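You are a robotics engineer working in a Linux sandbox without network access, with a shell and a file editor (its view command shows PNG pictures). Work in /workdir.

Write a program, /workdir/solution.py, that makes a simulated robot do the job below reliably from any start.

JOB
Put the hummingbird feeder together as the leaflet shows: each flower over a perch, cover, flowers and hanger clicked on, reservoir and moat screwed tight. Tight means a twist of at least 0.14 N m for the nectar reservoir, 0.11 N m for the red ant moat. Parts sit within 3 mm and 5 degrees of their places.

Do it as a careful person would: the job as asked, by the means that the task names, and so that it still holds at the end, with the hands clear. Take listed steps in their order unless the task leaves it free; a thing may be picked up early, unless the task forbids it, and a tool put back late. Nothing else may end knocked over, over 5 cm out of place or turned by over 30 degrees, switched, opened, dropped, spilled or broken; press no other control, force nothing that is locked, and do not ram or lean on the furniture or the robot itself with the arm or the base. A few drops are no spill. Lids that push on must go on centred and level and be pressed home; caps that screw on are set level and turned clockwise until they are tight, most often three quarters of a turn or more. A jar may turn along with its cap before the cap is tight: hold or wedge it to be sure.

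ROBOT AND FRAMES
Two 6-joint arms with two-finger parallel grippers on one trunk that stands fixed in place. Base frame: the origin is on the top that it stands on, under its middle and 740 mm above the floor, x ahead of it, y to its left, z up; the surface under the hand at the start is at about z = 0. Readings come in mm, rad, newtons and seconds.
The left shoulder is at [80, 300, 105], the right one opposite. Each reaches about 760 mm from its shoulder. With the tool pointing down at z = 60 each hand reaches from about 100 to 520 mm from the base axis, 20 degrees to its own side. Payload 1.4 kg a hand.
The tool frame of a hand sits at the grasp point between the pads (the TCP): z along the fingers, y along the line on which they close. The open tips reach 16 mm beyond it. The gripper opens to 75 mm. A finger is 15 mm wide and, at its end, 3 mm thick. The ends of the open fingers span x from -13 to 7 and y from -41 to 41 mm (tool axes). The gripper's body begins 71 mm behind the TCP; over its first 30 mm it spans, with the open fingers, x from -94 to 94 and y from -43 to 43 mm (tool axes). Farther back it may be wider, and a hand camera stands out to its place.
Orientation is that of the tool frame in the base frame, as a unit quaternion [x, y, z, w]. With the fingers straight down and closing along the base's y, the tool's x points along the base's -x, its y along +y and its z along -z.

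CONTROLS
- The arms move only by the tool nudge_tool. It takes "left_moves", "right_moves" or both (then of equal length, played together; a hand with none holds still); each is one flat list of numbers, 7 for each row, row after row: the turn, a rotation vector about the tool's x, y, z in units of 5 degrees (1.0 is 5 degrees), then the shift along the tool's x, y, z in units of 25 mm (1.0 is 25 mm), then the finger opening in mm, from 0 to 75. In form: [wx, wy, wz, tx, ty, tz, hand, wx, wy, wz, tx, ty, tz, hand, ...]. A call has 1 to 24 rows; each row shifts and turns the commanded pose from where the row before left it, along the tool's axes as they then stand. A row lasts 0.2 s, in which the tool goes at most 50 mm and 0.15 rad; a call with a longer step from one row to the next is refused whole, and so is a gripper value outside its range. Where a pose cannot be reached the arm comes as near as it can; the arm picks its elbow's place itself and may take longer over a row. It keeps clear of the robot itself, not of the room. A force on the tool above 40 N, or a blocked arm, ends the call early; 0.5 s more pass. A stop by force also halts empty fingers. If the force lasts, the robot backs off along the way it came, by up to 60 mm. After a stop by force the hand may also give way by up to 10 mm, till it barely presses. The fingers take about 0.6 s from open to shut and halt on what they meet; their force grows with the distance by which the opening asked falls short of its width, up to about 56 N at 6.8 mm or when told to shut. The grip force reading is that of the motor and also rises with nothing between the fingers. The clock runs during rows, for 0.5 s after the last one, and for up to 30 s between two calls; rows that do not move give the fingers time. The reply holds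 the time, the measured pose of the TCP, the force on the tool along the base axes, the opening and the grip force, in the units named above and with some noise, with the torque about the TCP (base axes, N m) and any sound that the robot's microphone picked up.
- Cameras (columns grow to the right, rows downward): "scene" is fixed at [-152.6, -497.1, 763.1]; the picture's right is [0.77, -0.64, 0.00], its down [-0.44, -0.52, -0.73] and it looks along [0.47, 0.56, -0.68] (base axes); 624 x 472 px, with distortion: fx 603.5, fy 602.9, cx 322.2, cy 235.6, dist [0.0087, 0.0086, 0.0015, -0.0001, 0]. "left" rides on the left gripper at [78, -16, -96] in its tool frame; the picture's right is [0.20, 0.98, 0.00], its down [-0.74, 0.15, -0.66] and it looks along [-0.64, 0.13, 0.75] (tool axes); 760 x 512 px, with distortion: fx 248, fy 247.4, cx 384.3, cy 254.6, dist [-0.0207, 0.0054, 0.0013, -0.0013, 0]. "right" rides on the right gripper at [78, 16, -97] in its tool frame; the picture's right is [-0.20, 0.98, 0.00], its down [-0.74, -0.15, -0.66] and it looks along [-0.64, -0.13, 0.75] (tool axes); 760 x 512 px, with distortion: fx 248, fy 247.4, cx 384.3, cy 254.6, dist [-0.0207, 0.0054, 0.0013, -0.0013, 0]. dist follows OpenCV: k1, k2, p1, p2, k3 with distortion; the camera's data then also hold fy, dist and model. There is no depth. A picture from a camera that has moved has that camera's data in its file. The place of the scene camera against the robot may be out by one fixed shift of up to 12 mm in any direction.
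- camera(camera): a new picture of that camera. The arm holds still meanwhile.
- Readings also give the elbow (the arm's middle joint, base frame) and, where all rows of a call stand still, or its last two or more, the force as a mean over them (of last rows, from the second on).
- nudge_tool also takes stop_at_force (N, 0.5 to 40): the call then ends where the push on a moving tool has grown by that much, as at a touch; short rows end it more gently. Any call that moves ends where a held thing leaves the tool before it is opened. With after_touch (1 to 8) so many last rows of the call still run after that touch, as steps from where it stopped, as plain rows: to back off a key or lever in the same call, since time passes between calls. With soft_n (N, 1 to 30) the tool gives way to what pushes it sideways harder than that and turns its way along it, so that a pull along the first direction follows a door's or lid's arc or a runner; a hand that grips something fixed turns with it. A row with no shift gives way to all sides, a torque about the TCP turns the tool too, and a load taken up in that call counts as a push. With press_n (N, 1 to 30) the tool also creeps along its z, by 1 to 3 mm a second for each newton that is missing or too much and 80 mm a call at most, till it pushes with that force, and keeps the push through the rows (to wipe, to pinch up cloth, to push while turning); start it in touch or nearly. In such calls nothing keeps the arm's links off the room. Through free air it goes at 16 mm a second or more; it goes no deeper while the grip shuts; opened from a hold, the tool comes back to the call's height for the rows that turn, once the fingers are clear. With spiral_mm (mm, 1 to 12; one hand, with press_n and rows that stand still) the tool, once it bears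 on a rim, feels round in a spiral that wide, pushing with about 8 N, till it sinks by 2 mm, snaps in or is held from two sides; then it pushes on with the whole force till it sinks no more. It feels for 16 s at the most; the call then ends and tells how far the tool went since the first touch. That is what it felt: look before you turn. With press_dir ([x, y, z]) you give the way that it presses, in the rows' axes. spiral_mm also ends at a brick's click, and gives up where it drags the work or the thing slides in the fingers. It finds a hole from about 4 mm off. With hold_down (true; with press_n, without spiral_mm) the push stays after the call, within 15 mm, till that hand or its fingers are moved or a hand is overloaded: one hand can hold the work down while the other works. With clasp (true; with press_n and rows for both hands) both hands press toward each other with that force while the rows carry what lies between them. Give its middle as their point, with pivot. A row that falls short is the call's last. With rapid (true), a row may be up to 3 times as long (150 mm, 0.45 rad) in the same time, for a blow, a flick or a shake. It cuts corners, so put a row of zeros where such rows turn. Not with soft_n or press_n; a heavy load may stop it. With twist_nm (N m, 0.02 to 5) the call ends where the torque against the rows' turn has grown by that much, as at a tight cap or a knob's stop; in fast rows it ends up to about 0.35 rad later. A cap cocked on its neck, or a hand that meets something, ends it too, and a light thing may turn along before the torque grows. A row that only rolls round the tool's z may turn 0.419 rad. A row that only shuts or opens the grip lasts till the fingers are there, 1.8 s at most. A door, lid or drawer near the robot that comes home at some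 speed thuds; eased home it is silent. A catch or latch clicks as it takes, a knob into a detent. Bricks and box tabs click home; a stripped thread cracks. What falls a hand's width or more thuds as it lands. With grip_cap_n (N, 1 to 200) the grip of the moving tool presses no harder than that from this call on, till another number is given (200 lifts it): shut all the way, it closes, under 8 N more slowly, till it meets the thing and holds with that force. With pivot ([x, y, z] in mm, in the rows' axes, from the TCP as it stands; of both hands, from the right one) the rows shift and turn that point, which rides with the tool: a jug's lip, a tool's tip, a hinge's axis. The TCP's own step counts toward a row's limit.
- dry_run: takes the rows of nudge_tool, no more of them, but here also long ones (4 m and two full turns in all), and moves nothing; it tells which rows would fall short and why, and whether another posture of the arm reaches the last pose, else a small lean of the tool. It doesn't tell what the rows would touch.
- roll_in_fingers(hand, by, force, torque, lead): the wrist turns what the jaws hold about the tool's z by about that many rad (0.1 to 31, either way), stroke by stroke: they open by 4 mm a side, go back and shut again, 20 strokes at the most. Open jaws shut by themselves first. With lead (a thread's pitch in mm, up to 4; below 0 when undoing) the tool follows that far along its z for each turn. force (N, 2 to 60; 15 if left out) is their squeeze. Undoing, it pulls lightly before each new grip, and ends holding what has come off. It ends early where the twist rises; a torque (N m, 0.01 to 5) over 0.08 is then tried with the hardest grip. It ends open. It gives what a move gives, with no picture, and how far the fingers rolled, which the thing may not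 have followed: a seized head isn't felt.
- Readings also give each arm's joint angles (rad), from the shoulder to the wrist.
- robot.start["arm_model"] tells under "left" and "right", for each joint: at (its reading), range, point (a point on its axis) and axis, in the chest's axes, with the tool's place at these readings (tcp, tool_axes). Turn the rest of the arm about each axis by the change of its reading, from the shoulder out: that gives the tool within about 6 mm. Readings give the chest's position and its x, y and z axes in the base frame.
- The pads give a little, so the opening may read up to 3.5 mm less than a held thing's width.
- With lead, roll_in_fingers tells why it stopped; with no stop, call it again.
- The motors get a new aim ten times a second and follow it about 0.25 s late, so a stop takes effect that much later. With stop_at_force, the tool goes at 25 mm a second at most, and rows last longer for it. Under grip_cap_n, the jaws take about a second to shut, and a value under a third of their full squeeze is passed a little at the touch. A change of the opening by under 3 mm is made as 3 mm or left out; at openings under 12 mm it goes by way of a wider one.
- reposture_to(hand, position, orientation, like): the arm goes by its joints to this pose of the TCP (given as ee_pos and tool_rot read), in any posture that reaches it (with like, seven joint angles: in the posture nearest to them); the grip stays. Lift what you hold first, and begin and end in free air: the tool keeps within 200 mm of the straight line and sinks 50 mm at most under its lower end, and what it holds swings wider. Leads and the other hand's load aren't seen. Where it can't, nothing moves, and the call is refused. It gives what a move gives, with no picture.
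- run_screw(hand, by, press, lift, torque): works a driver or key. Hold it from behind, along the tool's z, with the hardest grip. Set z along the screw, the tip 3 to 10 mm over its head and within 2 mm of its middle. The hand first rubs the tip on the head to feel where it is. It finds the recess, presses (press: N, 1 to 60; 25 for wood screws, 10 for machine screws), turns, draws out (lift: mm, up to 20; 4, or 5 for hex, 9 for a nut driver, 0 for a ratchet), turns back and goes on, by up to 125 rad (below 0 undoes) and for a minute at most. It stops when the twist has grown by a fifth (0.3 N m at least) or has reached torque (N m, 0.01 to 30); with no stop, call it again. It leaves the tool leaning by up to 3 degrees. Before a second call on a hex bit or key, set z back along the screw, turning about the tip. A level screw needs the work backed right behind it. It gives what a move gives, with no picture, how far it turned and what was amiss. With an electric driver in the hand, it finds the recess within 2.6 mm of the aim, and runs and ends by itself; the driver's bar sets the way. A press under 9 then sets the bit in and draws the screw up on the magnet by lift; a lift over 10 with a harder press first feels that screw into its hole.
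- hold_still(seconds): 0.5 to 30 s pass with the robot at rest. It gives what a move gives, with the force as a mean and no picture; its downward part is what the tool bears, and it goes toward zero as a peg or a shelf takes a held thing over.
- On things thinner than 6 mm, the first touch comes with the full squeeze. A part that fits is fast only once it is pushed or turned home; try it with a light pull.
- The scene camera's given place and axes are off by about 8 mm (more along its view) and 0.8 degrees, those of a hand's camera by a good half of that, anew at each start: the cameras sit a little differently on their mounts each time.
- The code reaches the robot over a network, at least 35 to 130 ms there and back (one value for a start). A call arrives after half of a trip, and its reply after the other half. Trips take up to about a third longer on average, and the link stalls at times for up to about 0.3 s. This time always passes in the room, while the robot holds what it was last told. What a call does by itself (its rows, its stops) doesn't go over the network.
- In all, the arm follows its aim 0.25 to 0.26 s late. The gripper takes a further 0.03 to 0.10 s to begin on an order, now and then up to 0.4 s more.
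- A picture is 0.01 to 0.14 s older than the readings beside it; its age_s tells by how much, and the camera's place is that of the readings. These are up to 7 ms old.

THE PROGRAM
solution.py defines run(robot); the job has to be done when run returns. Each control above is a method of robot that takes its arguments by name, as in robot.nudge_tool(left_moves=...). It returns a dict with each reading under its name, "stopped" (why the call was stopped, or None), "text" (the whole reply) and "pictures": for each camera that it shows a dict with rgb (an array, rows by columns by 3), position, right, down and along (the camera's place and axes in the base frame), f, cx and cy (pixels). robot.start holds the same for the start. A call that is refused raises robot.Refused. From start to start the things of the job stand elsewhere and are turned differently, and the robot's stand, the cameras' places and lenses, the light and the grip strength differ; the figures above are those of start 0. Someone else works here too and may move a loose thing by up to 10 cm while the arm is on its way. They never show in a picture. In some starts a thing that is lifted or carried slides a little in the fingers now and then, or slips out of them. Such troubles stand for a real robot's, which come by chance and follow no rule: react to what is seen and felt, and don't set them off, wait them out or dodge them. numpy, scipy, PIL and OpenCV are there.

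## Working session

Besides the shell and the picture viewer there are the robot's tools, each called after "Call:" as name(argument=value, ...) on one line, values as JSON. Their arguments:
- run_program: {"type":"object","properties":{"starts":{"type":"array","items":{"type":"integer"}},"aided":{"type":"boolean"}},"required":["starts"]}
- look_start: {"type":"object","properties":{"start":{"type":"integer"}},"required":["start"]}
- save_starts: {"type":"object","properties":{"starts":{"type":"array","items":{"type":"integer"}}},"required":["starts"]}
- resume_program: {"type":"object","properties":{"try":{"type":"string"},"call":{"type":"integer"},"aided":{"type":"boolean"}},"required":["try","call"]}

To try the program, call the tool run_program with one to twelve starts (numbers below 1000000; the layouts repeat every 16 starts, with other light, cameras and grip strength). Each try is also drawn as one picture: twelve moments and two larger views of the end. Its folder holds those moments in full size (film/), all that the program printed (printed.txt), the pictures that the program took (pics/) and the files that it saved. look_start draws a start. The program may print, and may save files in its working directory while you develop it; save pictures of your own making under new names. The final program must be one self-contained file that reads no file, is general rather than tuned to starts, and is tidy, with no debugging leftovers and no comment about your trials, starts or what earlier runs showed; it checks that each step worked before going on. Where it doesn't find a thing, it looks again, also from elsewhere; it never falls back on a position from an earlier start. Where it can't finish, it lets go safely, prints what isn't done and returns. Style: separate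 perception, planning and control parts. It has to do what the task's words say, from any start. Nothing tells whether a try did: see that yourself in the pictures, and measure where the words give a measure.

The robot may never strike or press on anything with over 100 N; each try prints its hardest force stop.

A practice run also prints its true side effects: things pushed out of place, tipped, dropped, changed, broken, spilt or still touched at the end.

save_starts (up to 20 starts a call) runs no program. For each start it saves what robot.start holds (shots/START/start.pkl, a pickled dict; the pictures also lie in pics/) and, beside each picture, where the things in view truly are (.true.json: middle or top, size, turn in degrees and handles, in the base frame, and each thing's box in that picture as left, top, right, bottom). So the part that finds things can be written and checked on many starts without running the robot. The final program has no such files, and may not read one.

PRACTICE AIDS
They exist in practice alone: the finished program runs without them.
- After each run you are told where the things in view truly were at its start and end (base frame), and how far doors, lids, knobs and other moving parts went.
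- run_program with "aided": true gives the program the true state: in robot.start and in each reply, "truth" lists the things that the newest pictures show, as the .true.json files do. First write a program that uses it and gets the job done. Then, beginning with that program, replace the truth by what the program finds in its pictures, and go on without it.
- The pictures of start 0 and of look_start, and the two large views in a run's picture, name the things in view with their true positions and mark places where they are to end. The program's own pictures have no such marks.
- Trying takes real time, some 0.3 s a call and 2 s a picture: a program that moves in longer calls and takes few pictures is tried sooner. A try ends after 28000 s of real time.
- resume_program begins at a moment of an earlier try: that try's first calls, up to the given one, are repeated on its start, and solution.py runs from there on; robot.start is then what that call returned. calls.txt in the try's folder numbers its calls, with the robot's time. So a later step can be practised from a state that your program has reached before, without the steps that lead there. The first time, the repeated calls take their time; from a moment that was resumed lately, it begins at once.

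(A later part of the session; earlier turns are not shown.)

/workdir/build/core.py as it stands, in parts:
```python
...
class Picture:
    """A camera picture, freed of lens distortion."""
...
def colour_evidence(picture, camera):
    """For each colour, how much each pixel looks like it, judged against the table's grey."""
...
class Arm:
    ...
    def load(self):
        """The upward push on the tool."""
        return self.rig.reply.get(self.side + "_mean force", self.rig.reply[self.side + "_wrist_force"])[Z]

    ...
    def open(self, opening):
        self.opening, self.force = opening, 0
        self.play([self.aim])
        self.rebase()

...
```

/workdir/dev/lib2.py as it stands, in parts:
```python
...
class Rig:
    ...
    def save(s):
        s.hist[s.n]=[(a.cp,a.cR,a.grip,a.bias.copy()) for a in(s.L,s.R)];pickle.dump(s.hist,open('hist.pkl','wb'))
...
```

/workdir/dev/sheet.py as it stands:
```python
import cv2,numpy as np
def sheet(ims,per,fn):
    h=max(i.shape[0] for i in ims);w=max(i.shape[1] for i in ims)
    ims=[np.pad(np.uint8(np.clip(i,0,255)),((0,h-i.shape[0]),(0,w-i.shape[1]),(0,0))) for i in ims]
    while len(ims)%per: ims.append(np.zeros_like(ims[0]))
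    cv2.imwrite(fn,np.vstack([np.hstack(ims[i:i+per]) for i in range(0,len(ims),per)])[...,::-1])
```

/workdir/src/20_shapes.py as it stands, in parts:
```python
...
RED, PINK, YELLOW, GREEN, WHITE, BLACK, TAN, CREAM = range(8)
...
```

```bash
cd /workdir && cat src/45_search.py
```

```text
# ======================================================================================
# Perception: finding things by colour and silhouette
# ======================================================================================

ROBOT = -2
# The leaflet's red drawings: place across and up its face, and half their width and height.
DRAWINGS = np.array([(152, 220, 32, 24), (50, 208, 33, 18), (-51, 230, 28, 24), (-152, 216, 26, 16),
                     (152, 120, 28, 16), (50, 121, 20, 12), (-50, 138, 12, 11), (102, 37, 22, 14), (-102, 48, 25, 25)])


def ramp(values, low, high):
    return np.clip((values - low) / (high - low), 0, 1)


def within_reach(points, reach=800):
    bases = np.array([nominal_base(side)[:2, 3] for side in SIDES])
    return (norm(points[..., None, :2] - bases).min(-1) < reach) & (points[..., X] > -200)


def colour_evidence(picture, camera):
    """For each colour, how much each pixel looks like it, judged against the table's grey."""
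    logs = np.log(cv2.GaussianBlur(picture.rgb, (0, 0), 0.6).clip(0) + 10)
    tints = np.dstack([logs[..., 0] - logs[..., 1], logs[..., 2] - logs[..., 1], logs.max(2)])
    coarse = tints[4::8, 4::8]
    rays = picture.rays(lattice(*map(np.arange, coarse.shape[:2]))[:, ::-1] * 8 + 4) @ camera[:3, :3].T
    on_table = within_reach(camera[:3, 3] + rays * (camera[Z, 3] / np.maximum(-rays[:, Z:], 1e-3)), 520)
    grey = (norm(coarse[..., :2]) < 0.3) & (on_table.reshape(coarse.shape[:2]) | (on_table.sum() < 100))
    grey &= coarse[..., 2] > np.percentile(coarse[grey, 2], 70) - 0.7
    typical = np.median(coarse[grey], axis=0)
    weights = (grey * np.exp(-((coarse - typical) ** 2 @ [50, 50, 6]))).astype(np.float32)
    blur = (0, 0), picture.focal[0] ** -1 * 2500
    local = (cv2.GaussianBlur((coarse - typical) * weights[..., None], *blur)
             / (cv2.GaussianBlur(weights, *blur)[..., None] + 0.02))
    red, blue, light = np.moveaxis(tints - typical - cv2.resize(local, tuple(picture.size)), 2, 0)
    magenta = red + blue
    evidence = {RED: ramp(red, 0.45, 0.85) * ramp(blue + 0.5 * red, 0, 0.15),
                YELLOW: ramp(-blue - 2 * red, 0.1, 0.35) * ramp(red, -0.2, -0.05) * ramp(-blue, 0.25, 0.5),
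                GREEN: ramp(-magenta, 0.25, 0.55) * ramp(-red, 0.15, 0.3),
                WHITE: ramp(light, 0.08, 0.26) * ramp(-abs(magenta), -0.14, -0.07) * ramp(-abs(blue), -0.35, -0.2),
                BLACK: ramp(-light, 0.5, 1.0) * ramp(-abs(magenta), -0.45, -0.25) * ramp(-red, -0.45, -0.25),
                CREAM: ramp(light, -0.7, -0.2) * ramp(-abs(magenta), -0.2, -0.1)}
    evidence[PINK] = ramp(magenta, 0.06, 0.14) * ramp(light, -1.1, -0.7) * (1 - evidence[RED])
    evidence[TAN] = ramp(red - blue, 0.25, 0.45) * ramp(-blue - 0.6 * red, 0, 0.1) * ramp(red, 0.05, 0.12) \
        * (1 - evidence[YELLOW])
    return {colour: values.astype(np.float32) for colour, values in evidence.items()}


class View:
    """A picture, the place of its camera, and what is known to stand in front of it."""
    STEP = 3

    def __init__(self, picture, camera, solids, spheres, evidence=None):
        self.picture, self.camera, self.from_world = picture, camera, inverse(camera)
        self.eye = camera[:3, 3]
        self.solids = [(shape, self.from_world @ pose) for shape, pose in solids]
        self.spheres = apply(self.from_world, spheres[:, :3]), spheres[:, 3]
        self.evidence = evidence or colour_evidence(picture, camera)

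    def pixels(self, points):
        return self.picture.pixels(apply(self.from_world, points))

    def on_plane(self, pixels, height):
        rays = self.picture.rays(pixels) @ self.camera[:3, :3].T
        return self.eye + rays * ((self.eye[Z] - height) / np.maximum(-rays[..., Z:], 1e-3))

    @cached_property
    def layers(self):
        """Coarse pictures of the depth and the index of the solid that shows in each pixel."""
        valid = self.picture.valid[::self.STEP, ::self.STEP]
        slopes = self.picture.rays(lattice(*map(np.arange, valid.shape))[:, ::-1] * self.STEP)[:, :2]
        depths, owners = first_hits(slopes, self.solids)
        covered = (sphere_depths(slopes, *self.spheres) < depths) | ~valid.ravel()
        return np.where(covered, 0, depths).reshape(valid.shape), np.where(covered, ROBOT, owners).reshape(valid.shape)

    def presence(self, index, kind):
        """Pixels in which the solid should show, and the share of them that has its colours."""
        shown = self.layers[1] == index
        matching = sum(self.evidence[colour][::self.STEP, ::self.STEP][shown] for colour in set(kind.colours))
        return shown.sum() * self.STEP ** 2, matching.sum() / max(shown.sum(), 1)

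    def free_depths(self, ignored):
        """How far the camera sees in each pixel, if the ignored solids are not there."""
        depths = np.where(np.isin(self.layers[1], ignored), FAR, self.layers[0]).astype(np.float32)
        depths = cv2.erode(depths, np.ones((3, 3)))
        return np.repeat(np.repeat(depths, self.STEP, 0), self.STEP, 1)[:self.picture.size[1], :self.picture.size[0]]

    def unhidden(self, points, free_depths):
        local = apply(self.from_world, points)
        limits = cv2.remap(free_depths, self.picture.pixels(local).astype(np.float32), None, cv2.INTER_NEAREST)
        return ((local[..., Z] > 10) & (local[..., Z] < limits)).astype(np.float32)


@dataclass
class Sighting:
    kind: Kind
    pose: np.ndarray
    score: float
    fit: object = None

    @property
    def middle(self):
        return apply(self.pose, self.kind.shape.middle)

    @property
    def rating(self):
        """Its score by colour and the fit of its edges, taken together."""
        return (self.score + self.fit.support[0] + self.fit.detail[0]) / 3


def silhouettes(kind, pose, eye, height, cell):
    """A template for each colour: the thing as seen from the eye, cast onto a level plane."""
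    samples = kind.shape.samples(round(kind.shape.radius / 24, 1))
    points, middle = apply(pose, samples), apply(pose, kind.shape.middle)
    order = np.argsort(-norm(points - eye))
    cast = eye + (points - eye) * ((eye[Z] - height) / (eye[Z] - points[:, Z:]).clip(20))
    cells = np.round((cast - middle)[order, :2] / cell * 2).astype(int).clip(-80, 80)
    half = abs(cells).max(0) // 2 + 5
    labels = np.full(4 * half + 1, -1)
    labels[tuple((cells + 2 * half).T)] = kind.colour_at(samples)[order]
    masks = {colour: cv2.morphologyEx(np.float32(labels == colour), cv2.MORPH_CLOSE, np.ones((3, 3)))
             for colour in set(kind.colours)}
    return {colour: cv2.blur(mask, (2, 2))[::2, ::2] for colour, mask in masks.items()}


def overlap_scores(templates, evidence, visible):
    """How well the templates match the evidence at each place: 1 if fully, with a clear surround."""
    def correlate(image, kernel):
        return cv2.filter2D(image, -1, kernel, borderType=cv2.BORDER_CONSTANT).clip(0)
    whole = sum(templates.values())
    near, wide = (cv2.dilate(np.float32(whole > 0.2), cv2.getStructuringElement(cv2.MORPH_ELLIPSE, (size, size)))
                  for size in (3, 9))
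    coloured = sum(evidence.values()) * visible
    common = sum(correlate(evidence[colour] * visible, template) for colour, template in templates.items())
    expected, found = correlate(visible, whole ** 2), correlate(coloured ** 2, near)
    clutter = correlate(coloured + 0.4 * (1 - visible), wide - near) / (wide - near).sum()
    return 2 * common / (expected + found + 1e-3) * np.sqrt(ramp(expected / (whole ** 2).sum(), 0, 0.85)) - clutter


def patches(view, kind, free_depths, floor):
    """Places of the patches of colour that are large enough for a thing of that kind that lies at a height."""
    height = floor + apply(kind.rests()[0], kind.shape.middle)[Z]
    main = kind.colours[len(kind.colours) // 2]
    mask = np.uint8((view.evidence[main] > 0.4) & (free_depths > 0))
    if main in (BLACK, WHITE, PINK):
        mask = cv2.morphologyEx(mask, cv2.MORPH_OPEN, np.ones((3, 3)))
    places = view.on_plane(np.c_[columns, rows], height)
    depths = apply(view.from_world, places)[:, Z]
    usable = within_reach(places) & (depths < free_depths[rows, columns])
    labels = cv2.connectedComponents(mask)[1][rows, columns][usable]
    areas = np.bincount(labels, (depths[usable] / view.picture.focal[0]) ** 2, 1) / kind.shape.radius ** 2
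    found = [places[usable][labels == label] for label in np.flatnonzero((areas > 0.08) & (areas < 60))]
    return [patch for patch in found if len(patch) >= 12]


def match(view, kind, rest, patch, free_depths):
    """The poses in which a thing in that resting pose fits a patch of colour best."""
    height, cell = apply(rest, kind.shape.middle)[Z], kind.shape.radius / 13
    patch = view.on_plane(view.pixels(patch), height)
    centre = np.median(patch[:, :2], axis=0)
    low = np.maximum(patch[:, :2].min(0), centre - 60 * cell) - 20 * cell
    high = np.minimum(patch[:, :2].max(0), centre + 60 * cell) + 20 * cell
    xs, ys = np.arange(low[X], high[X], cell), np.arange(low[Y], high[Y], cell)
    grid = lattice(xs, ys, [height]).reshape(len(xs), len(ys), 3)
    visible, pixels = view.unhidden(grid, free_depths), view.pixels(grid)
    evidence = {colour: sample(view.evidence[colour], pixels) for colour in set(kind.colours)}
    yaws = np.arange(0, max(kind.period_at(rest), 1e-3), 10 * DEG)
    scores = np.array([overlap_scores(silhouettes(kind, shift(centre) @ spin(yaw) @ rest, view.eye, height, cell),
                                      evidence, visible) for yaw in yaws])
    best, found = scores.max(0), []
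    for i, j in np.argwhere((best > 0.45) & (best == cv2.dilate(best, np.ones((13, 13)))) & within_reach(grid)):
        first = scores[:, i, j].argmax()
        other_end = scores * (abs(wrap(yaws - yaws[first])) > 2)[:, None, None] * (norm(grid - grid[i, j]) < 5 * cell)
        for turn, row, column in ((first, i, j), np.unravel_index(other_end.argmax(), scores.shape)):
            if turn == first and (row, column) == (i, j) or other_end[turn, row, column] > best[i, j] - 0.1:
                found.append(Sighting(kind, shift([xs[row], ys[column]]) @ spin(yaws[turn]) @ rest,
                                      scores[turn, row, column]))
    return found


def find_things(view, kinds, ignored, fallen=(), floor=0):
    """Sightings of things of these kinds on the table or at a height, best first. The ignored solids hide nothing."""
    free_depths = view.free_depths(ignored)
    sightings = [sighting for kind in kinds for patch in patches(view, kind, free_depths, floor)
                 for rest in kind.rests(kind in fallen)
                 for sighting in match(view, kind, raised(rest, floor), patch, free_depths)]
    return sorted(sightings, key=lambda sighting: -sighting.score)


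def same_place(a, b):
    """Whether two things would overlap so much that only one of them can be there."""
    radii, apart = [min(thing.kind.shape.high[:2]) for thing in (a, b)], a.middle - b.middle
    return LEAFLET not in (a.kind, b.kind) and norm(apart[:2]) < max(*radii, 0.75 * sum(radii)) and abs(apart[Z]) < 24


def distinct(sightings):
    kept = []
    for sighting in sightings:
        if not any(same_place(sighting, other) for other in kept):
            kept.append(sighting)
    return kept


def find_leaflet(view, ignored):
    """The upright leaflet, by its pattern of red drawings on blank paper."""
    seen = np.float32(view.free_depths(ignored) > 0)
    reddish = cv2.GaussianBlur(view.evidence[RED] + view.evidence[PINK], (0, 0), 1) * seen
    blank = view.evidence[CREAM] * seen
    marks = DRAWINGS[:, None, :2] + DRAWINGS[:, None, 2:] * circle(4, 0.5)
    margins = DRAWINGS[:, None, :2] + (DRAWINGS[:, None, 2:] + 14) * circle(4)
    spots = np.insert(np.r_[marks, margins].reshape(-1, 2), 0, 0, axis=1)
    face = apply(LEAFLET.rests()[0] @ spin(LEAFLET_LEAN, Y), spots)
    places = lattice(np.arange(300, 900, 16), np.arange(-600, 600, 16), np.arange(-70, 71, 7) * DEG)
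    for step in (4, 1, 0):
        scores = []
        for chunk in np.array_split(places, len(places) // 20000 + 1):
            pixels = view.picture.pixels(apply(view.from_world @ shift(chunk[:, :2]) @ spin(chunk[:, 2]), face))
            red, paper, shown = (sample(image, pixels).reshape(-1, 2, len(DRAWINGS), 4).mean(3)
                                 for image in (reddish, blank, seen))
            scores.append(((red[:, 0] - red[:, 1]) * (0.3 + 0.7 * paper[:, 1]) - 0.3 * shown[:, 0]).sum(1))
        best = places[np.argmax(np.concatenate(scores))]
        places = best + lattice(*[np.arange(-4, 5)] * 3) * [step, step, 0.4 * step * DEG]
    return Sighting(LEAFLET, shift(best[:2]) @ spin(best[2]) @ LEAFLET.rests()[0], scores[0].max())


# Points on a spigot's outline: how far across the line of sight, how far along it, and how high on the cover.
SPIGOT_OUTLINE = np.r_[lattice([-3.7, 3.7], [0], [12.5, 15.5, 18.5]), [(-2.2, 2.5, 21), (0, 3.3, 21), (2.2, 2.5, 21)]]


def cover_turn(view, pose):
    """The turn of the cover that puts its spigots on edges, if one turn clearly does."""
    turns, up = np.arange(-45, 45) * DEG, pose[:3, Z]
    feet = apply(pose @ spin(turns[:, None] + np.arange(4) * QUARTER), [SPIGOT_RADIUS, 0, 0]).reshape(-1, 1, 3)
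    across = np.cross(up, feet - view.eye)
    across /= norm(across)[..., None]
    outward = SPIGOT_OUTLINE[:, [X]] * across + SPIGOT_OUTLINE[:, [Y]] * np.cross(across, up)
    points = feet + outward + SPIGOT_OUTLINE[:, [Z]] * up
    pixels = view.pixels(points).reshape(-1, 2)
    normals = view.pixels(points + 0.1 * outward).reshape(-1, 2) - pixels
    strengths = edge_strengths(view.picture, pixels, normals / (norm(normals)[:, None] + 1e-9),
                               np.zeros((len(pixels), 3)), 0)[1].mean(1).reshape(points.shape[:2])
    shown = view.unhidden(points + 0.6 * outward + 0.06 * (view.eye - points), view.free_depths([]))
    edges = shown * np.maximum(strengths - 1, 0) / (strengths + 4)
    scores = (np.minimum(edges[:, :3].mean(1), edges[:, 3:6].mean(1)) + edges.mean(1)).reshape(-1, 4).sum(1)
    best = scores.argmax()
    rivals = scores[abs(wrap(turns - turns[best], QUARTER)) > 12 * DEG]
    return turns[best] if scores[best] > 1.5 * rivals.max() + 0.25 else None


def colour_search(view, things, pivot, spread, free_depths, random):
    """The motion about a pivot that lays things (kind, pose) best on their colours.

    The motion is drawn from twists with the given spread, in ever narrower rounds.
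    """
    clouds = []
    for kind, pose in things:
        samples = kind.shape.samples(round(kind.shape.radius / 6, 1))
        samples = samples[random.permutation(len(samples))[:60]]
        clouds.append((apply(inverse(pivot) @ pose, samples), kind.colour_at(samples)))
    elite = np.zeros((1, 6))
    for narrowing in (1, 0.3, 0.1, 0.03):
        twists = elite[random.integers(len(elite), size=2500)] + random.normal(size=(2500, 6)) * spread * narrowing
        motions = shift(twists[:, 3:])
        motions[:, :3, :3] = Rotation.from_rotvec(twists[:, :3]).as_matrix()
        scores = -0.01 * norm(twists / (spread + 1e-9)) ** 2
        for cloud, colours in clouds:
            points = apply(pivot @ motions, cloud)
            pixels, shown = view.pixels(points), view.unhidden(points, free_depths)
            matching = sum(sample(view.evidence[colour], pixels) * (colours == colour) for colour in set(colours))
            scores += ((matching * shown).sum(1) + 4) / (shown.sum(1) + 8)
        order = np.argsort(-scores)
        elite = twists[order[:25]]
    return pivot @ motions[order[0]] @ inverse(pivot)
```

```bash
cd /workdir && cat dev/pp; cat dev/pre.py 2>/dev/null | head -60; sed -n 495,545p runs/085_start200/calls.txt | cut -c1-150; cat runs/085_start200/pics/526_left.json | head -50; cat src/50_filter.py | sed -n '/^def fit_outlines/,/^def \|^class /p' | head -120; grep -n "fit_outlines" src/*.py | head -3
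```

```text
#!/bin/bash
# runs stdin with post.py loaded
export OMP_NUM_THREADS=1; cd /workdir/dev; { echo "import sys;sys.path.insert(0,'/workdir/dev')"; echo "from post import *"; cat; } > /tmp/pp_$$.py; python3 /tmp/pp_$$.py; rm /tmp/pp_$$.py
495 1138.0 s camera
496 1142.2 s nudge_tool
497 1142.3 s camera
498 1150.3 s nudge_tool
499 1150.4 s camera
500 1154.8 s nudge_tool
501 1154.9 s camera
502 1159.0 s nudge_tool
503 1159.1 s camera
504 1165.8 s nudge_tool
505 1165.9 s camera
506 1171.5 s nudge_tool
507 1171.6 s camera
508 1176.0 s nudge_tool
509 1176.0 s camera
510 1180.6 s nudge_tool
511 1180.6 s camera
512 1186.2 s nudge_tool
513 1186.3 s camera
514 1190.8 s nudge_tool
515 1190.9 s camera
516 1195.3 s nudge_tool
517 1195.4 s camera
518 1200.1 s nudge_tool
519 1200.2 s camera
520 1204.4 s nudge_tool
521 1204.5 s camera
522 1208.8 s nudge_tool
523 1208.9 s camera
524 1213.6 s nudge_tool
525 1213.7 s camera
526 1217.2 s nudge_tool
527 1217.3 s camera
528 1223.6 s nudge_tool
529 1223.7 s camera
530 1228.0 s nudge_tool
531 1228.0 s camera
532 1232.6 s nudge_tool
533 1232.6 s camera
534 1235.6 s nudge_tool
535 1235.7 s camera
536 1240.9 s nudge_tool
537 1241.0 s camera
538 1245.7 s nudge_tool
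539 1245.8 s camera
540 1250.6 s nudge_tool
541 1250.7 s camera
542 1255.6 s nudge_tool
543 1255.7 s camera
544 1260.1 s nudge_tool
545 1260.1 s camera
{"position": [333.9, 181.7, 269.1], "right": [0.967, 0.2522, -0.0363], "down": [0.123, -0.3371, 0.9334], "along": [0.2231, -0.907, -0.357], "f": 248.0, "cx": 384.3, "cy": 254.6, "fy": 247.4, "dist": [-0.0207, 0.0054, 0.0013, -0.0013, 0], "model": "radial", "age_s": 0.099}def fit_outlines(view, solids, kinds, indices, prior, reach):
    """Fits some of the solids to the picture's edges, under a prior covariance on their stacked twists."""
    solids, starts, size = list(solids), [solids[index][1] for index in indices], 6 * len(indices)
    twists, (support, detail, extent) = np.zeros(size), np.zeros((3, len(indices)))
    reaches = np.r_[reach, np.round(np.geomspace(reach, 2, 5))]
    for step, reach in enumerate(reaches):
        for index, start, twist in zip(indices, starts, twists.reshape(-1, 6)):
            solids[index] = solids[index][0], start @ from_twist(twist)
        if step % 4 == 0:
            outlines = [visible_outline(view, solids, index, kinds) for index in indices]
        information, pull = np.zeros((size, size)), np.zeros(size)
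        for k, (index, (outline, contrasts)) in enumerate(zip(indices, outlines)):
            if len(outline) >= 12:
                own = slice(6 * k, 6 * k + 6)
                information[own, own], pull[own], on_edge = edge_equations(
                    view.picture, solids[index][1], outline, contrasts, reach)
                outer = contrasts.any(1)
                detail[k], extent[k] = on_edge.mean(), outer.sum()
                support[k] = (on_edge[outer].sum() + 3 * detail[k]) / (extent[k] + 3)
        twists = prior @ np.linalg.solve(np.eye(size) + information @ prior, pull + information @ twists)
    rows, offsets = np.zeros((size, size)), np.zeros(size)
    for k, index in enumerate(indices):
        (shape, pose), own = solids[index], slice(6 * k, 6 * k + 6)
        sight = apply(pose, shape.middle) @ pose[:3, :3]
        blur = 0.1 + 0.002 * shape.radius + 0.25 * norm(sight) / view.picture.focal[0]
        floor = spread_about(np.eye(4), shift(shape.middle), [blur / shape.radius + 0.002] * 3 + [blur] * 3)
        floor[3:, 3:] += np.outer(sight, sight) * (0.6 * blur / shape.radius) ** 2
        limited = np.linalg.solve(np.eye(6) + information[own, own] @ floor, np.c_[information[own, own], pull[own]])
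        values, vectors = np.linalg.eigh((limited[:, :6] + limited[:, :6].T) / 2)
        roots = np.sqrt(values.clip(1e-9)) * (support[k] > SUPPORTED)
        rows[own, own], offsets[own] = roots[:, None] * vectors.T, vectors.T @ limited[:, 6] * roots / values.clip(1e-9)
    return Fit([solids[index][1] for index in indices], rows, offsets, support, detail, extent)
src/50_filter.py:194:def fit_outlines(view, solids, kinds, indices, prior, reach):
src/55_world.py:223:            fit = fit_outlines(view, solids, view.kinds, [index], 9 * jacobian @ self.belief.cov @ jacobian.T, reach)
src/55_world.py:273:        return fit_outlines(view, solids, view.kinds, [view.bodies.index(member) for member in members], prior, reach)
```

```bash
cd /workdir && sed -n 120,194p src/50_filter.py; grep -n "RESERVOIR" src/20_shapes.py; dev/pp <<'E'
import json,glob
from PIL import Image
ims=[]
for n in ('524_left','526_left','529_left','531_right','533_right','535_left','537_right','513_right'):
    d=json.load(open(f'/workdir/runs/085_start200/pics/{n}.json'));d['rgb']=np.array(Image.open(f'/workdir/runs/085_start200/pics/{n}.png').convert('RGB'))
    p=Picture(n.split('_')[1],d);ev=colour_evidence(p,p.stated_pose)
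    e=np.dstack([ev[RED]+ev[PINK],ev[YELLOW],ev[PINK]])*255
    ims.append(np.vstack([p.rgb[:330,100:660],e[:330,100:660]]).clip(0,255).astype(np.uint8))
Image.fromarray(np.vstack([np.hstack(ims[:4]),np.hstack(ims[4:])])).save('/tmp/ev.png')
E
```

```text
    @property
    def world(self):
        return self.base.world @ forward(self.angles)

    def jacobian(self):
        frames = link_frames(self.angles)
        to_tool = adjoint(inverse(frames[6]))
        rows, twists = to_tool @ self.base.jacobian(), to_tool @ joint_twists(frames)
        rows[:, self.span] = np.c_[twists, twists * gravity_torques(self.motors), twists]
        return rows

    def spheres(self, angles=None, fingers=False):
        """Spheres over the links and the hand, as the arm stands or at other angles."""
        frames = self.base.world @ link_frames(self.angles if angles is None else angles)
        hand = hand_spheres(self.side, round(self.width))[0 if fingers else FINGER_SPHERES:]
        return np.r_[np.c_[link_spheres(frames)], np.c_[apply(frames[6], hand[:, :3]), hand[:, 3]]]


SUPPORTED, CONVINCING = 0.62, 0.7  # shares of a silhouette that lie on edges
# Colours in Lab, for the step to expect across an edge.
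LAB = {RED: (45, 55, 35), PINK: (70, 14, 4), YELLOW: (80, -10, 70), GREEN: (45, -32, 22), WHITE: (90, 0, 1),
       BLACK: (15, 0, 0), TAN: (62, 8, 28), CREAM: (80, 1, 5), None: (62, 0, -1)}


def contrast(inside, outside):
    """The direction of the colour step across an edge. The faint edges of clear plastic count for more."""
    step = np.subtract(LAB[outside], LAB[inside]) * [0.3, 1, 1]
    return step / norm(step) * (2.5 if inside == PINK else 1) if norm(step) > 3 else np.zeros(3)


@dataclass
class Fit:
    """Poses of some solids in the camera frame, measured on their outlines."""
    poses: list
    rows: np.ndarray      # whitened weights on the stacked twists of the poses
    offsets: np.ndarray   # what is left of the whitened misfit at these poses
    support: np.ndarray   # for each solid, the share of its silhouette that lies on edges
    detail: np.ndarray    # the same for all its edges, inner ones included
    extent: np.ndarray    # the number of points on its silhouette

    @property
    def overall(self):
        return np.average(self.support, weights=self.extent + 1)


def visible_outline(view, solids, index, kinds):
    """A solid's outline clear of the arms, and the colour step to expect across each point."""
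    outline = trace(view.picture, solids, index)
    points = apply(solids[index][1], outline.points)
    outline = outline[sphere_depths(points[:, :2] / points[:, 2:], *view.spheres) > points[:, 2]]
    if kinds[index] is None:
        outline = outline[outline.behind < 0]
    colours = kinds[index].colour_at(outline.points) if kinds[index] else np.full(len(outline), BLACK)
    beyond = [kind.colours[len(kind.colours) // 2] if kind else BLACK for kind in kinds] + [None]
    steps = {(colour, other): contrast(colour, beyond[other]) * (other != index)
             for colour, other in set(zip(colours, outline.behind))}
    return outline, np.array([steps[pair] for pair in zip(colours, outline.behind)]).reshape(-1, 3)


def edge_equations(picture, pose, outline, contrasts, reach):
    """Normal equations for the twist that lays an outline on the edges, and which points lie there."""
    points = apply(pose, outline.points)
    scale = picture.focal[0] / np.median(points[:, Z])
    offsets, strengths = find_edges(picture, picture.pixels(points), outline.normals, contrasts, reach)
    outer = contrasts.any(1)
    weights = ramp(strengths, 1, 7) / (1 + (offsets / max(reach / 3, 0.6)) ** 2) * np.where(outer, 1, 0.6)
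    weights *= min(0.35, 40 / len(outline)) / (0.4 ** 2 + (0.15 * scale) ** 2)
    rows = np.c_[edge_jacobian(picture, pose, outline), outer, offsets]
    normal = rows.T @ (rows * weights[:, None])
    normal -= np.outer(normal[6], normal[6]) / (normal[6, 6] + 0.35 ** -2)
    return normal[:6, :6], normal[:6, 7], (abs(offsets) < 1 + 0.3 * scale) & (strengths > 2)


def fit_outlines(view, solids, kinds, indices, prior, reach):
102:RESERVOIR = Kind("reservoir", 1, reservoir_shape(), (RED, PINK, RED), 0, (90,), bands=(18.5, 132.5))
110:PARTS = (BASIN, BAFFLE, COVER, PERCH, FLOWER, RESERVOIR, MOAT, HANGER)
```

View /tmp/ev.png

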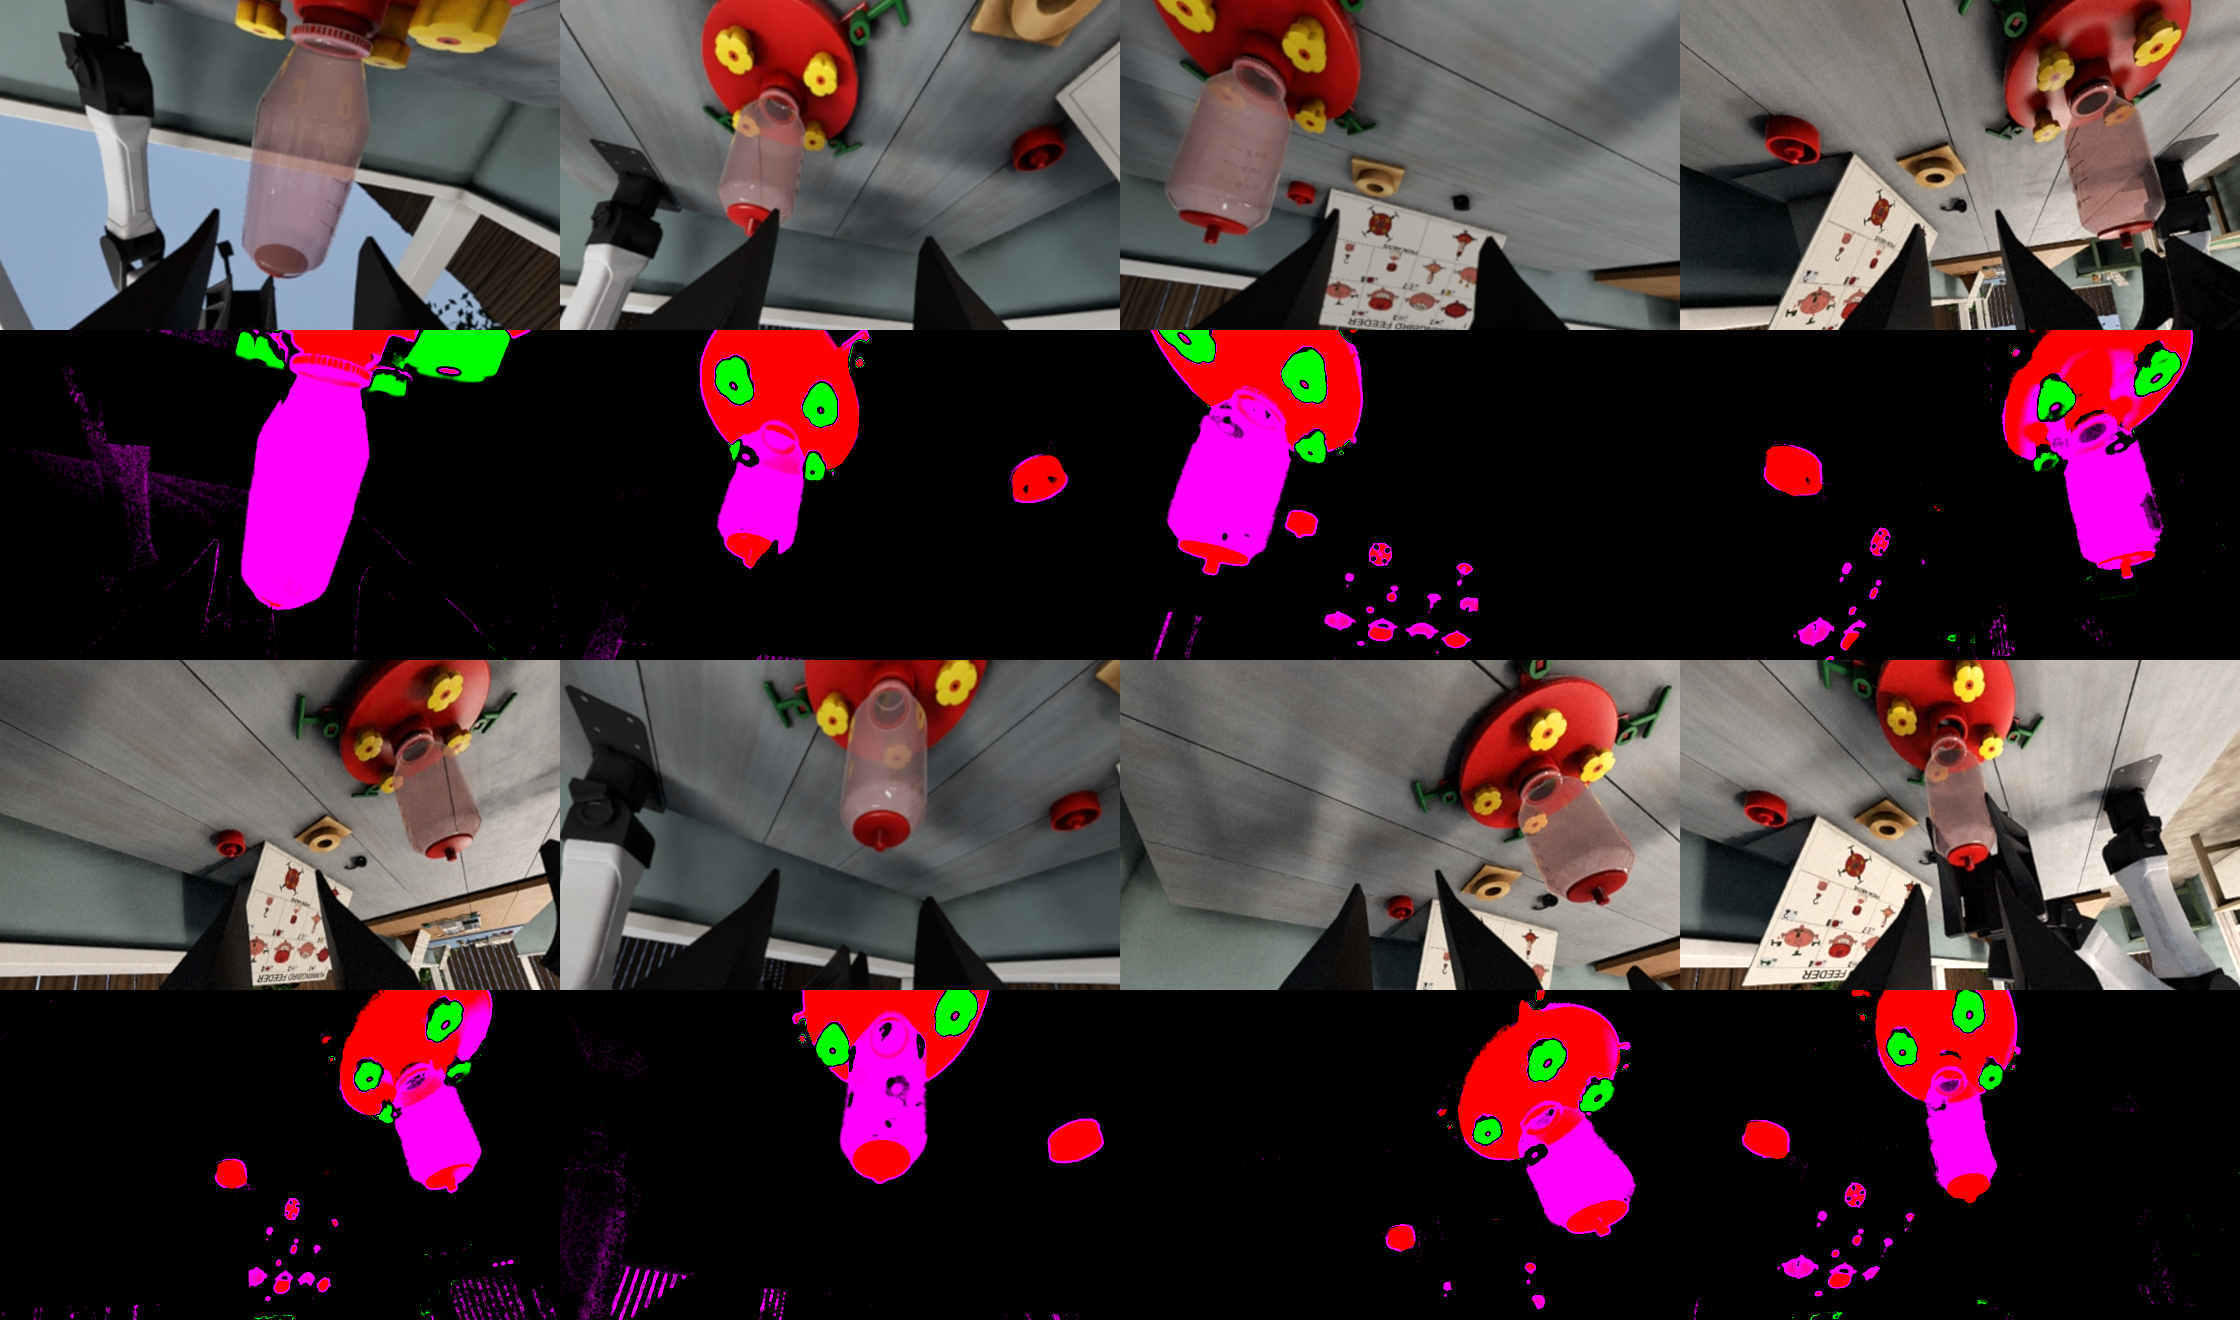

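```bash
cd /workdir && cat dev/post.py | head -90; grep -n "reservoir" runs/086_start200/log.txt | sed -n 1,60p | cut -c1-220; sed -n 60,120p src/50_filter.py; grep -n "class Rig" -A70 src/70_control.py
```

```text
"""offline: replays a recorded try from a checkpoint with the current code's perception"""
import sys;sys.path[:0]=['/workdir/dev']
import harness as H
from harness import *
import tape
from sheet import sheet
def u8(rgb,g=1): return (255*(np.clip(rgb,0,255)/255)**g).astype(np.uint8)
def rundir(t): return glob.glob(f'/workdir/runs/{t}*')[0] if '_' not in t or not os.path.isdir(f'/workdir/runs/{t}') else f'/workdir/runs/{t}'
@lru_cache(maxsize=2)
def calls(t): return {e[3]:e for e in tape.read(rundir(t)+'/tape.pkl')}
class Stop(BaseException): pass
class Player:
    class Refused(Exception): pass
    def __init__(s,t,n,end): s.c=calls(t);s.n=n;s.end=end;s.start=s.c[min(s.c)][2] if n==min(s.c) else dict(s.c[n][2],pictures={})
    def shut(s,kw): return [(k,kw[k][-1]==0) for k in kw if k.endswith('moves')]
    def __getattr__(s,name):
        def call(**kw):
            if s.n>=s.end or s.n+1 not in s.c: raise Stop
            if name=='camera':
                while s.c[s.n+1][0]!='camera':
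                    s.n+=1;s.last=s.c[s.n][2]
                    for side,m in s.job.world.arms.items(): m.move_to(read_joints(side,s.last));m.width=s.last[side+'_grip_width']
                    if s.n>=s.end or s.n+1 not in s.c: raise Stop
                if s.c[s.n+1][1]!=kw: print('DIVERGED at',s.n);raise Stop
            elif s.c[s.n+1][0]!=name or (s.shut(kw)!=s.shut(s.c[s.n+1][1]) and 0):
                G['proxy'].n=s.n-1;return dict(s.last,heard=None)
            if name!='camera':
                k=s.n+1
                while k in s.c and s.c[k][0]==name and s.shut(kw)!=s.shut(s.c[k][1]): k+=1
                if k not in s.c or s.c[k][0]!=name: G['proxy'].n=s.n-1;return dict(s.last,heard=None)
                s.n=k-1
            s.n+=1;G['proxy'].n=s.n-1;e=s.c[s.n]
            if name!='camera': s.last=e[2]
            return e[2]
        return call
_ins=[]
def play(t,end,hook=None,verbose=False,first=None):
    """runs the job on the tape from the last checkpoint before `first or end` up to call `end`"""
    cks={int(os.path.basename(f).split('_')[0]):f for f in glob.glob(rundir(t)+'/ck/*.pkl')}
    n=max(k for k in cks if k<=(end-1 if first is None else first))
    G['log']=sys.stdout if verbose else open(os.devnull,'w');G['hook']=hook
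    if not _ins: instrument();_ins.append(1)
    pl=Player(t,n,end);px=G['proxy']=Proxy(pl,n,record=False);pl.last=calls(t)[max(k for k in calls(t) if k<=n and calls(t)[k][0]!='camera')][2]
    job=pl.job=load_job(cks[n],px) if n else Job(px);job.rig.reply=pl.last
    core.print=lambda *a:log('PRINT '+' '.join(map(str,a)))
    try: job.run()
    except Stop: pass
    return job
def pic(t,n): e=calls(t)[n];c=e[1]['camera'];return Picture(c,e[2]['pictures'][c])
def truth(t,n): return calls(t)[n][2].get('truth')
def draw(w,pic,scale=1):
    v=w.view(pic);im=u8(cv2.resize(pic.rgb,None,fx=scale,fy=scale,interpolation=cv2.INTER_CUBIC),.75)
    for i,(sh,pose) in enumerate(v.solids[:-4]):
        o=trace(pic,v.solids,i);b=v.bodies[i] if i<len(v.bodies) else None
        col=(255,255,0) if b is None else (0,255,255) if b.seen else (0,0,255) if b.confirmed else (255,0,255)
        for u in pic.pixels(apply(pose,o.points)): cv2.circle(im,tuple((((u+.5)*scale-.5)*16).astype(int).tolist()),9,col,-1,cv2.LINE_AA,4)
    return im
def closeup(w,pic,b,n=480,reach=2,marks=True,pad=.6):
    v=w.view(pic);solids,kinds,i=v.solids,v.kinds,v.bodies.index(b)
    sh,P=solids[i];u=pic.pixels(apply(P,sh.vertices)).clip(0,pic.size);c=(u.min(0)+u.max(0))/2;h=(u.max(0)-u.min(0)).max()*pad+3;k=n/2/h
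    im=u8(cv2.warpAffine(pic.rgb,np.array([[k,0,n/2-k*c[0]],[0,k,n/2-k*c[1]]]),(n,n),flags=cv2.INTER_CUBIC))
    o,con=visible_outline(v,solids,i,kinds)
    if len(o)>2 and marks:
        X_=apply(P,o.points);off,st=find_edges(pic,pic.pixels(X_),o.normals,con,reach);on=edge_equations(pic,P,o,con,reach)[2]
        for u,nn,f,s_,ok,out in zip(pic.pixels(X_),o.normals,off,st,on,con.any(1)):
            a=tuple((((u-c)*k+n/2)*16).astype(int).tolist());e=tuple((((u+nn*f-c)*k+n/2)*16).astype(int).tolist())
            col=((0,255,0) if out else (0,200,255)) if ok else (255,0,0) if s_>2 else (0,0,255)
            cv2.circle(im,a,16,col,-1,cv2.LINE_AA,4);cv2.line(im,a,e,col,1,cv2.LINE_AA,4)
    return np.ascontiguousarray(im[::-1,::-1]) if pic.camera!='scene' else im
def before(t,n): return load_job(f'{rundir(t)}/ws/{n}.pkl',None)
def after(t,n): w=before(t,n);w.observe(pic(t,n));return w
def focus(w,kind,cam): return max(w.of_kind(kind),key=lambda b:(isinstance(b.parent,ArmModel),b.unsettled,b.seen,-norm(b.middle-w.cameras[cam].world[:3,3])))
def shots(t,ns,kind,n=400,raw=False,pad=.6,state=after):
    ims=[]
    for k in ns:
        w=state(t,k);p=pic(t,k);b=focus(w,kind,p.camera)
        for m in ([False,True] if raw else [True]):
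            im=closeup(w,p,b,n,marks=m,pad=pad);cv2.putText(im,str(k),(4,16),0,.5,(255,255,0));ims.append(im)
    return ims
44:  27     92 pick() -> [left tilt10 at[259. 263.  23.] c21.6 b['cover', 'reservoir', 'perch'] gNone] 0.4s
68:  35    118 pick() -> [left tilt10 at[262. 262.  23.] c14.5 b['reservoir', 'perch'] gNone] 0.2s
69:  35    118 stow(reservoir@[388.  70.  29.])
71:  35    118  take(reservoir@[388.  70.  29.] [left tilt17 at[384.  52.  30.] c0.2 b[] gNone])
72:  35    118   approach(reservoir@[388.  70.  29.] [left tilt17 at[384.  52.  30.] c0.2 b[] gNone])
82:  41    133  set_down(reservoir@[391.  69.  89.] [left tilt10 at[119. 104.  28.] c0.0 b[] g59])
692: 420    938 == CK a reservoir
694: 420    938 take(reservoir@[109. 121.  29.] [left tilt18 at[118. 105.  30.] c1.3 b[] gNone])
695: 420    938  approach(reservoir@[109. 121.  29.] [left tilt18 at[118. 105.  30.] c1.3 b[] gNone])
707: 428    953 put_on(reservoir reservoir@[110. 119.  88.] [left tilt72 at[299.  -4. 129.] c1.0 b[] g0])
712: 431    964  look_at_part(reservoir@[296.  -4. 132.])
736: 451    997 == CK a reservoir
737: 451    997 examine(reservoir reservoir@[299.  -4. 113.]) -> True 0.0s
738: 451    997 screw(reservoir reservoir@[299.  -4. 113.])
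739: 451    997  approach(reservoir@[299.  -4. 113.] [right tilt25 at[299.  -4. 149.] c0.0 b[] gNone])
821: 523   1171  look_at_part(reservoir@[297.   3. 107.])
825: 525   1177 == CK a reservoir
826: 525   1177 examine(reservoir reservoir@[295.   3. 106.]) -> True 0.0s
827: 525   1177 == CK a reservoir
    def world(self):
        return self.parent.world @ self.pose if self.parent else self.pose

    def correct(self, step):
        self.pose = rigid(self.pose @ from_twist(step))

    def jacobian(self):
        """Its own twist for each correction of the unknowns."""
        rows = np.zeros((6, len(self.belief.cov)))
        rows[:, self.span] = np.eye(6)
        return rows + adjoint(inverse(self.pose)) @ self.parent.jacobian() if self.parent else rows

    def seen_from(self, other):
        """Its pose relative to another placement, and the jacobian of that."""
        pose = inverse(other.world) @ self.world
        return pose, self.jacobian() - adjoint(inverse(pose)) @ other.jacobian()


class Size:
    """By how much the things of a kind look larger than their model, and so nearer than they are."""

    def __init__(self, belief, kind):
        self.excess = 0.0
        belief.add(self, variances(0.002 + 0.15 / kind.shape.radius))

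    def correct(self, step):
        self.excess += step[0]


class ArmModel:
    """Turns motor readings into the true place of an arm. Like a placement, it stands for the tool."""
    SLOP = np.array([0.06, 0.06, 0.08, 0.15, 0.15, 0.15]) * DEG

    def __init__(self, belief, side, start):
        self.side, self.motors, self.width = side, read_joints(side, start), start[side + "_grip_width"]
        self.base = Placement(belief, nominal_base(side), variances([0.8 * DEG] * 3, [7, 7, 5]))
        self.offsets, self.slop = np.zeros(6), np.zeros(6)
        self.compliance = np.array([0.05, 0.05, 0.15, 0.6, 1.2, 1.2]) * DEG
        belief.add(self, variances(np.array([1.5, 1.5, 1.5, 2.5, 2.5, 3.5]) * DEG,
                                   np.array([0, 0.06, 0.15, 0.4, 0.6, 0]) * DEG, self.SLOP))
        self.slop_span = slice(self.span.stop - 6, self.span.stop)

    def correct(self, step):
        self.offsets, self.compliance, self.slop = (self.offsets, self.compliance, self.slop) + step.reshape(3, 6)

    def move_to(self, motors):
        """What the model leaves unexplained changes as the joints move."""
        keep = np.exp(-norm(motors - self.motors) / 0.6)
        self.belief.loosen(self.slop_span, variances(self.SLOP) * (1 - keep ** 2), keep)
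        self.motors, self.slop = motors, self.slop * keep

    def errors(self, angles):
        return self.offsets + self.slop + self.compliance * gravity_torques(angles)

    def motors_for(self, angles):
        return angles - self.errors(angles - self.errors(angles))

    @property
    def angles(self):
        return self.motors + self.errors(self.motors)

41:class Rig:
42-    """The robot, with the world's models kept in step with its replies."""
43-
44-    def __init__(self, robot):
45-        self.robot, self.world, self.reply = robot, World(robot.start), robot.start
46-        self.sounds = set()  # heard and not yet dealt with
47-        self.arms = {side: Arm(self, side) for side in SIDES}
48-
49-    def nudge(self, side, rows, **options):
50-        try:
51-            self.reply = self.robot.nudge_tool(**{side + "_moves": np.ravel(rows).tolist()}, **options)
52-        except self.robot.Refused as reason:
53-            raise Setback(f"a move was refused: {reason}") from None
54-        self.sounds |= {sound for sound in (SNAP, POP) if sound in (self.reply.get("heard") or "")}
55-        for name, model in self.world.arms.items():
56-            model.move_to(read_joints(name, self.reply))
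57-            model.width = self.reply[name + "_grip_width"]
58-        return self.reply["stopped"]
59-
60-    def look(self, camera):
61-        self.world.observe(Picture(camera, self.robot.camera(camera=camera)["pictures"][camera]))
62-
63-
64-class Arm:
65-    """Drives one arm. Its poses and joint angles are true ones; the arm's model turns them into motor angles."""
66-
67-    def __init__(self, rig, side):
68-        self.rig, self.world, self.side, self.model = rig, rig.world, side, rig.world.arms[side]
69-        self.aim = self.model.motors  # the motor angles that it was last told
70-        self.opening = 75
71-        self.force = 0                # with which it bears down
72-
73-    @property
74-    def tool(self):
75-        return self.model.world
76-
77-    @property
78-    def held(self):
79-        return next((body for body in self.world.bodies if body.parent is self.model), None)
80-
81-    @property
82-    def load(self):
83-        """The upward push on the tool."""
84-        return self.rig.reply.get(self.side + "_mean force", self.rig.reply[self.side + "_wrist_force"])[Z]
85-
86-    def solve(self, tools):
87-        q = backward(inverse(self.model.base.world) @ tools)
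88-        if not ((q > JOINT_LOW - 4 * DEG) & (q < JOINT_HIGH + 4 * DEG)).all():
89-            raise Setback(f"the {self.side} arm can't reach that far")
90-        return q
91-
92-    # Rows
93-
94-    def play(self, aims, yielding=False, **options):
95-        """Leads the commanded pose through these motor angles, and lets the arm come to rest.
96-
97-        A yielding move gives way to a hard push from the side, and also ends nearer to its aim.
98-        """
99-        aims = np.clip(aims, JOINT_LOW + 0.002, JOINT_HIGH - 0.002)
100-        if yielding and aims[:, ELBOW].min() > STRETCHED and abs(aims[:, WRIST]).max() < LOCKED:
101-            options["soft_n"] = 30
102-        tools, twists = forward(np.r_[[self.aim], aims]), []
103-        for start, end in zip(tools, tools[1:]):
104-            twist = to_twist(inverse(start) @ end)
105-            count = int(max(norm(twist[:3]) / 0.147, norm(twist[3:]) / 48)) + 1
106-            poses = [between(start, end, share) for share in np.linspace(0, 1, count + 1)]
107-            twists += [to_twist(inverse(a) @ b) for a, b in zip(poses, poses[1:])]
108-        rows = np.c_[np.r_[twists, np.zeros((2, 6))] / ROW_UNITS, np.full(len(twists) + 2, self.opening)]
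109-        for first in range(0, len(rows), MOST_ROWS):
110-            stopped = self.rig.nudge(self.side, rows[first:first + MOST_ROWS], **options)
111-            if stopped:
```

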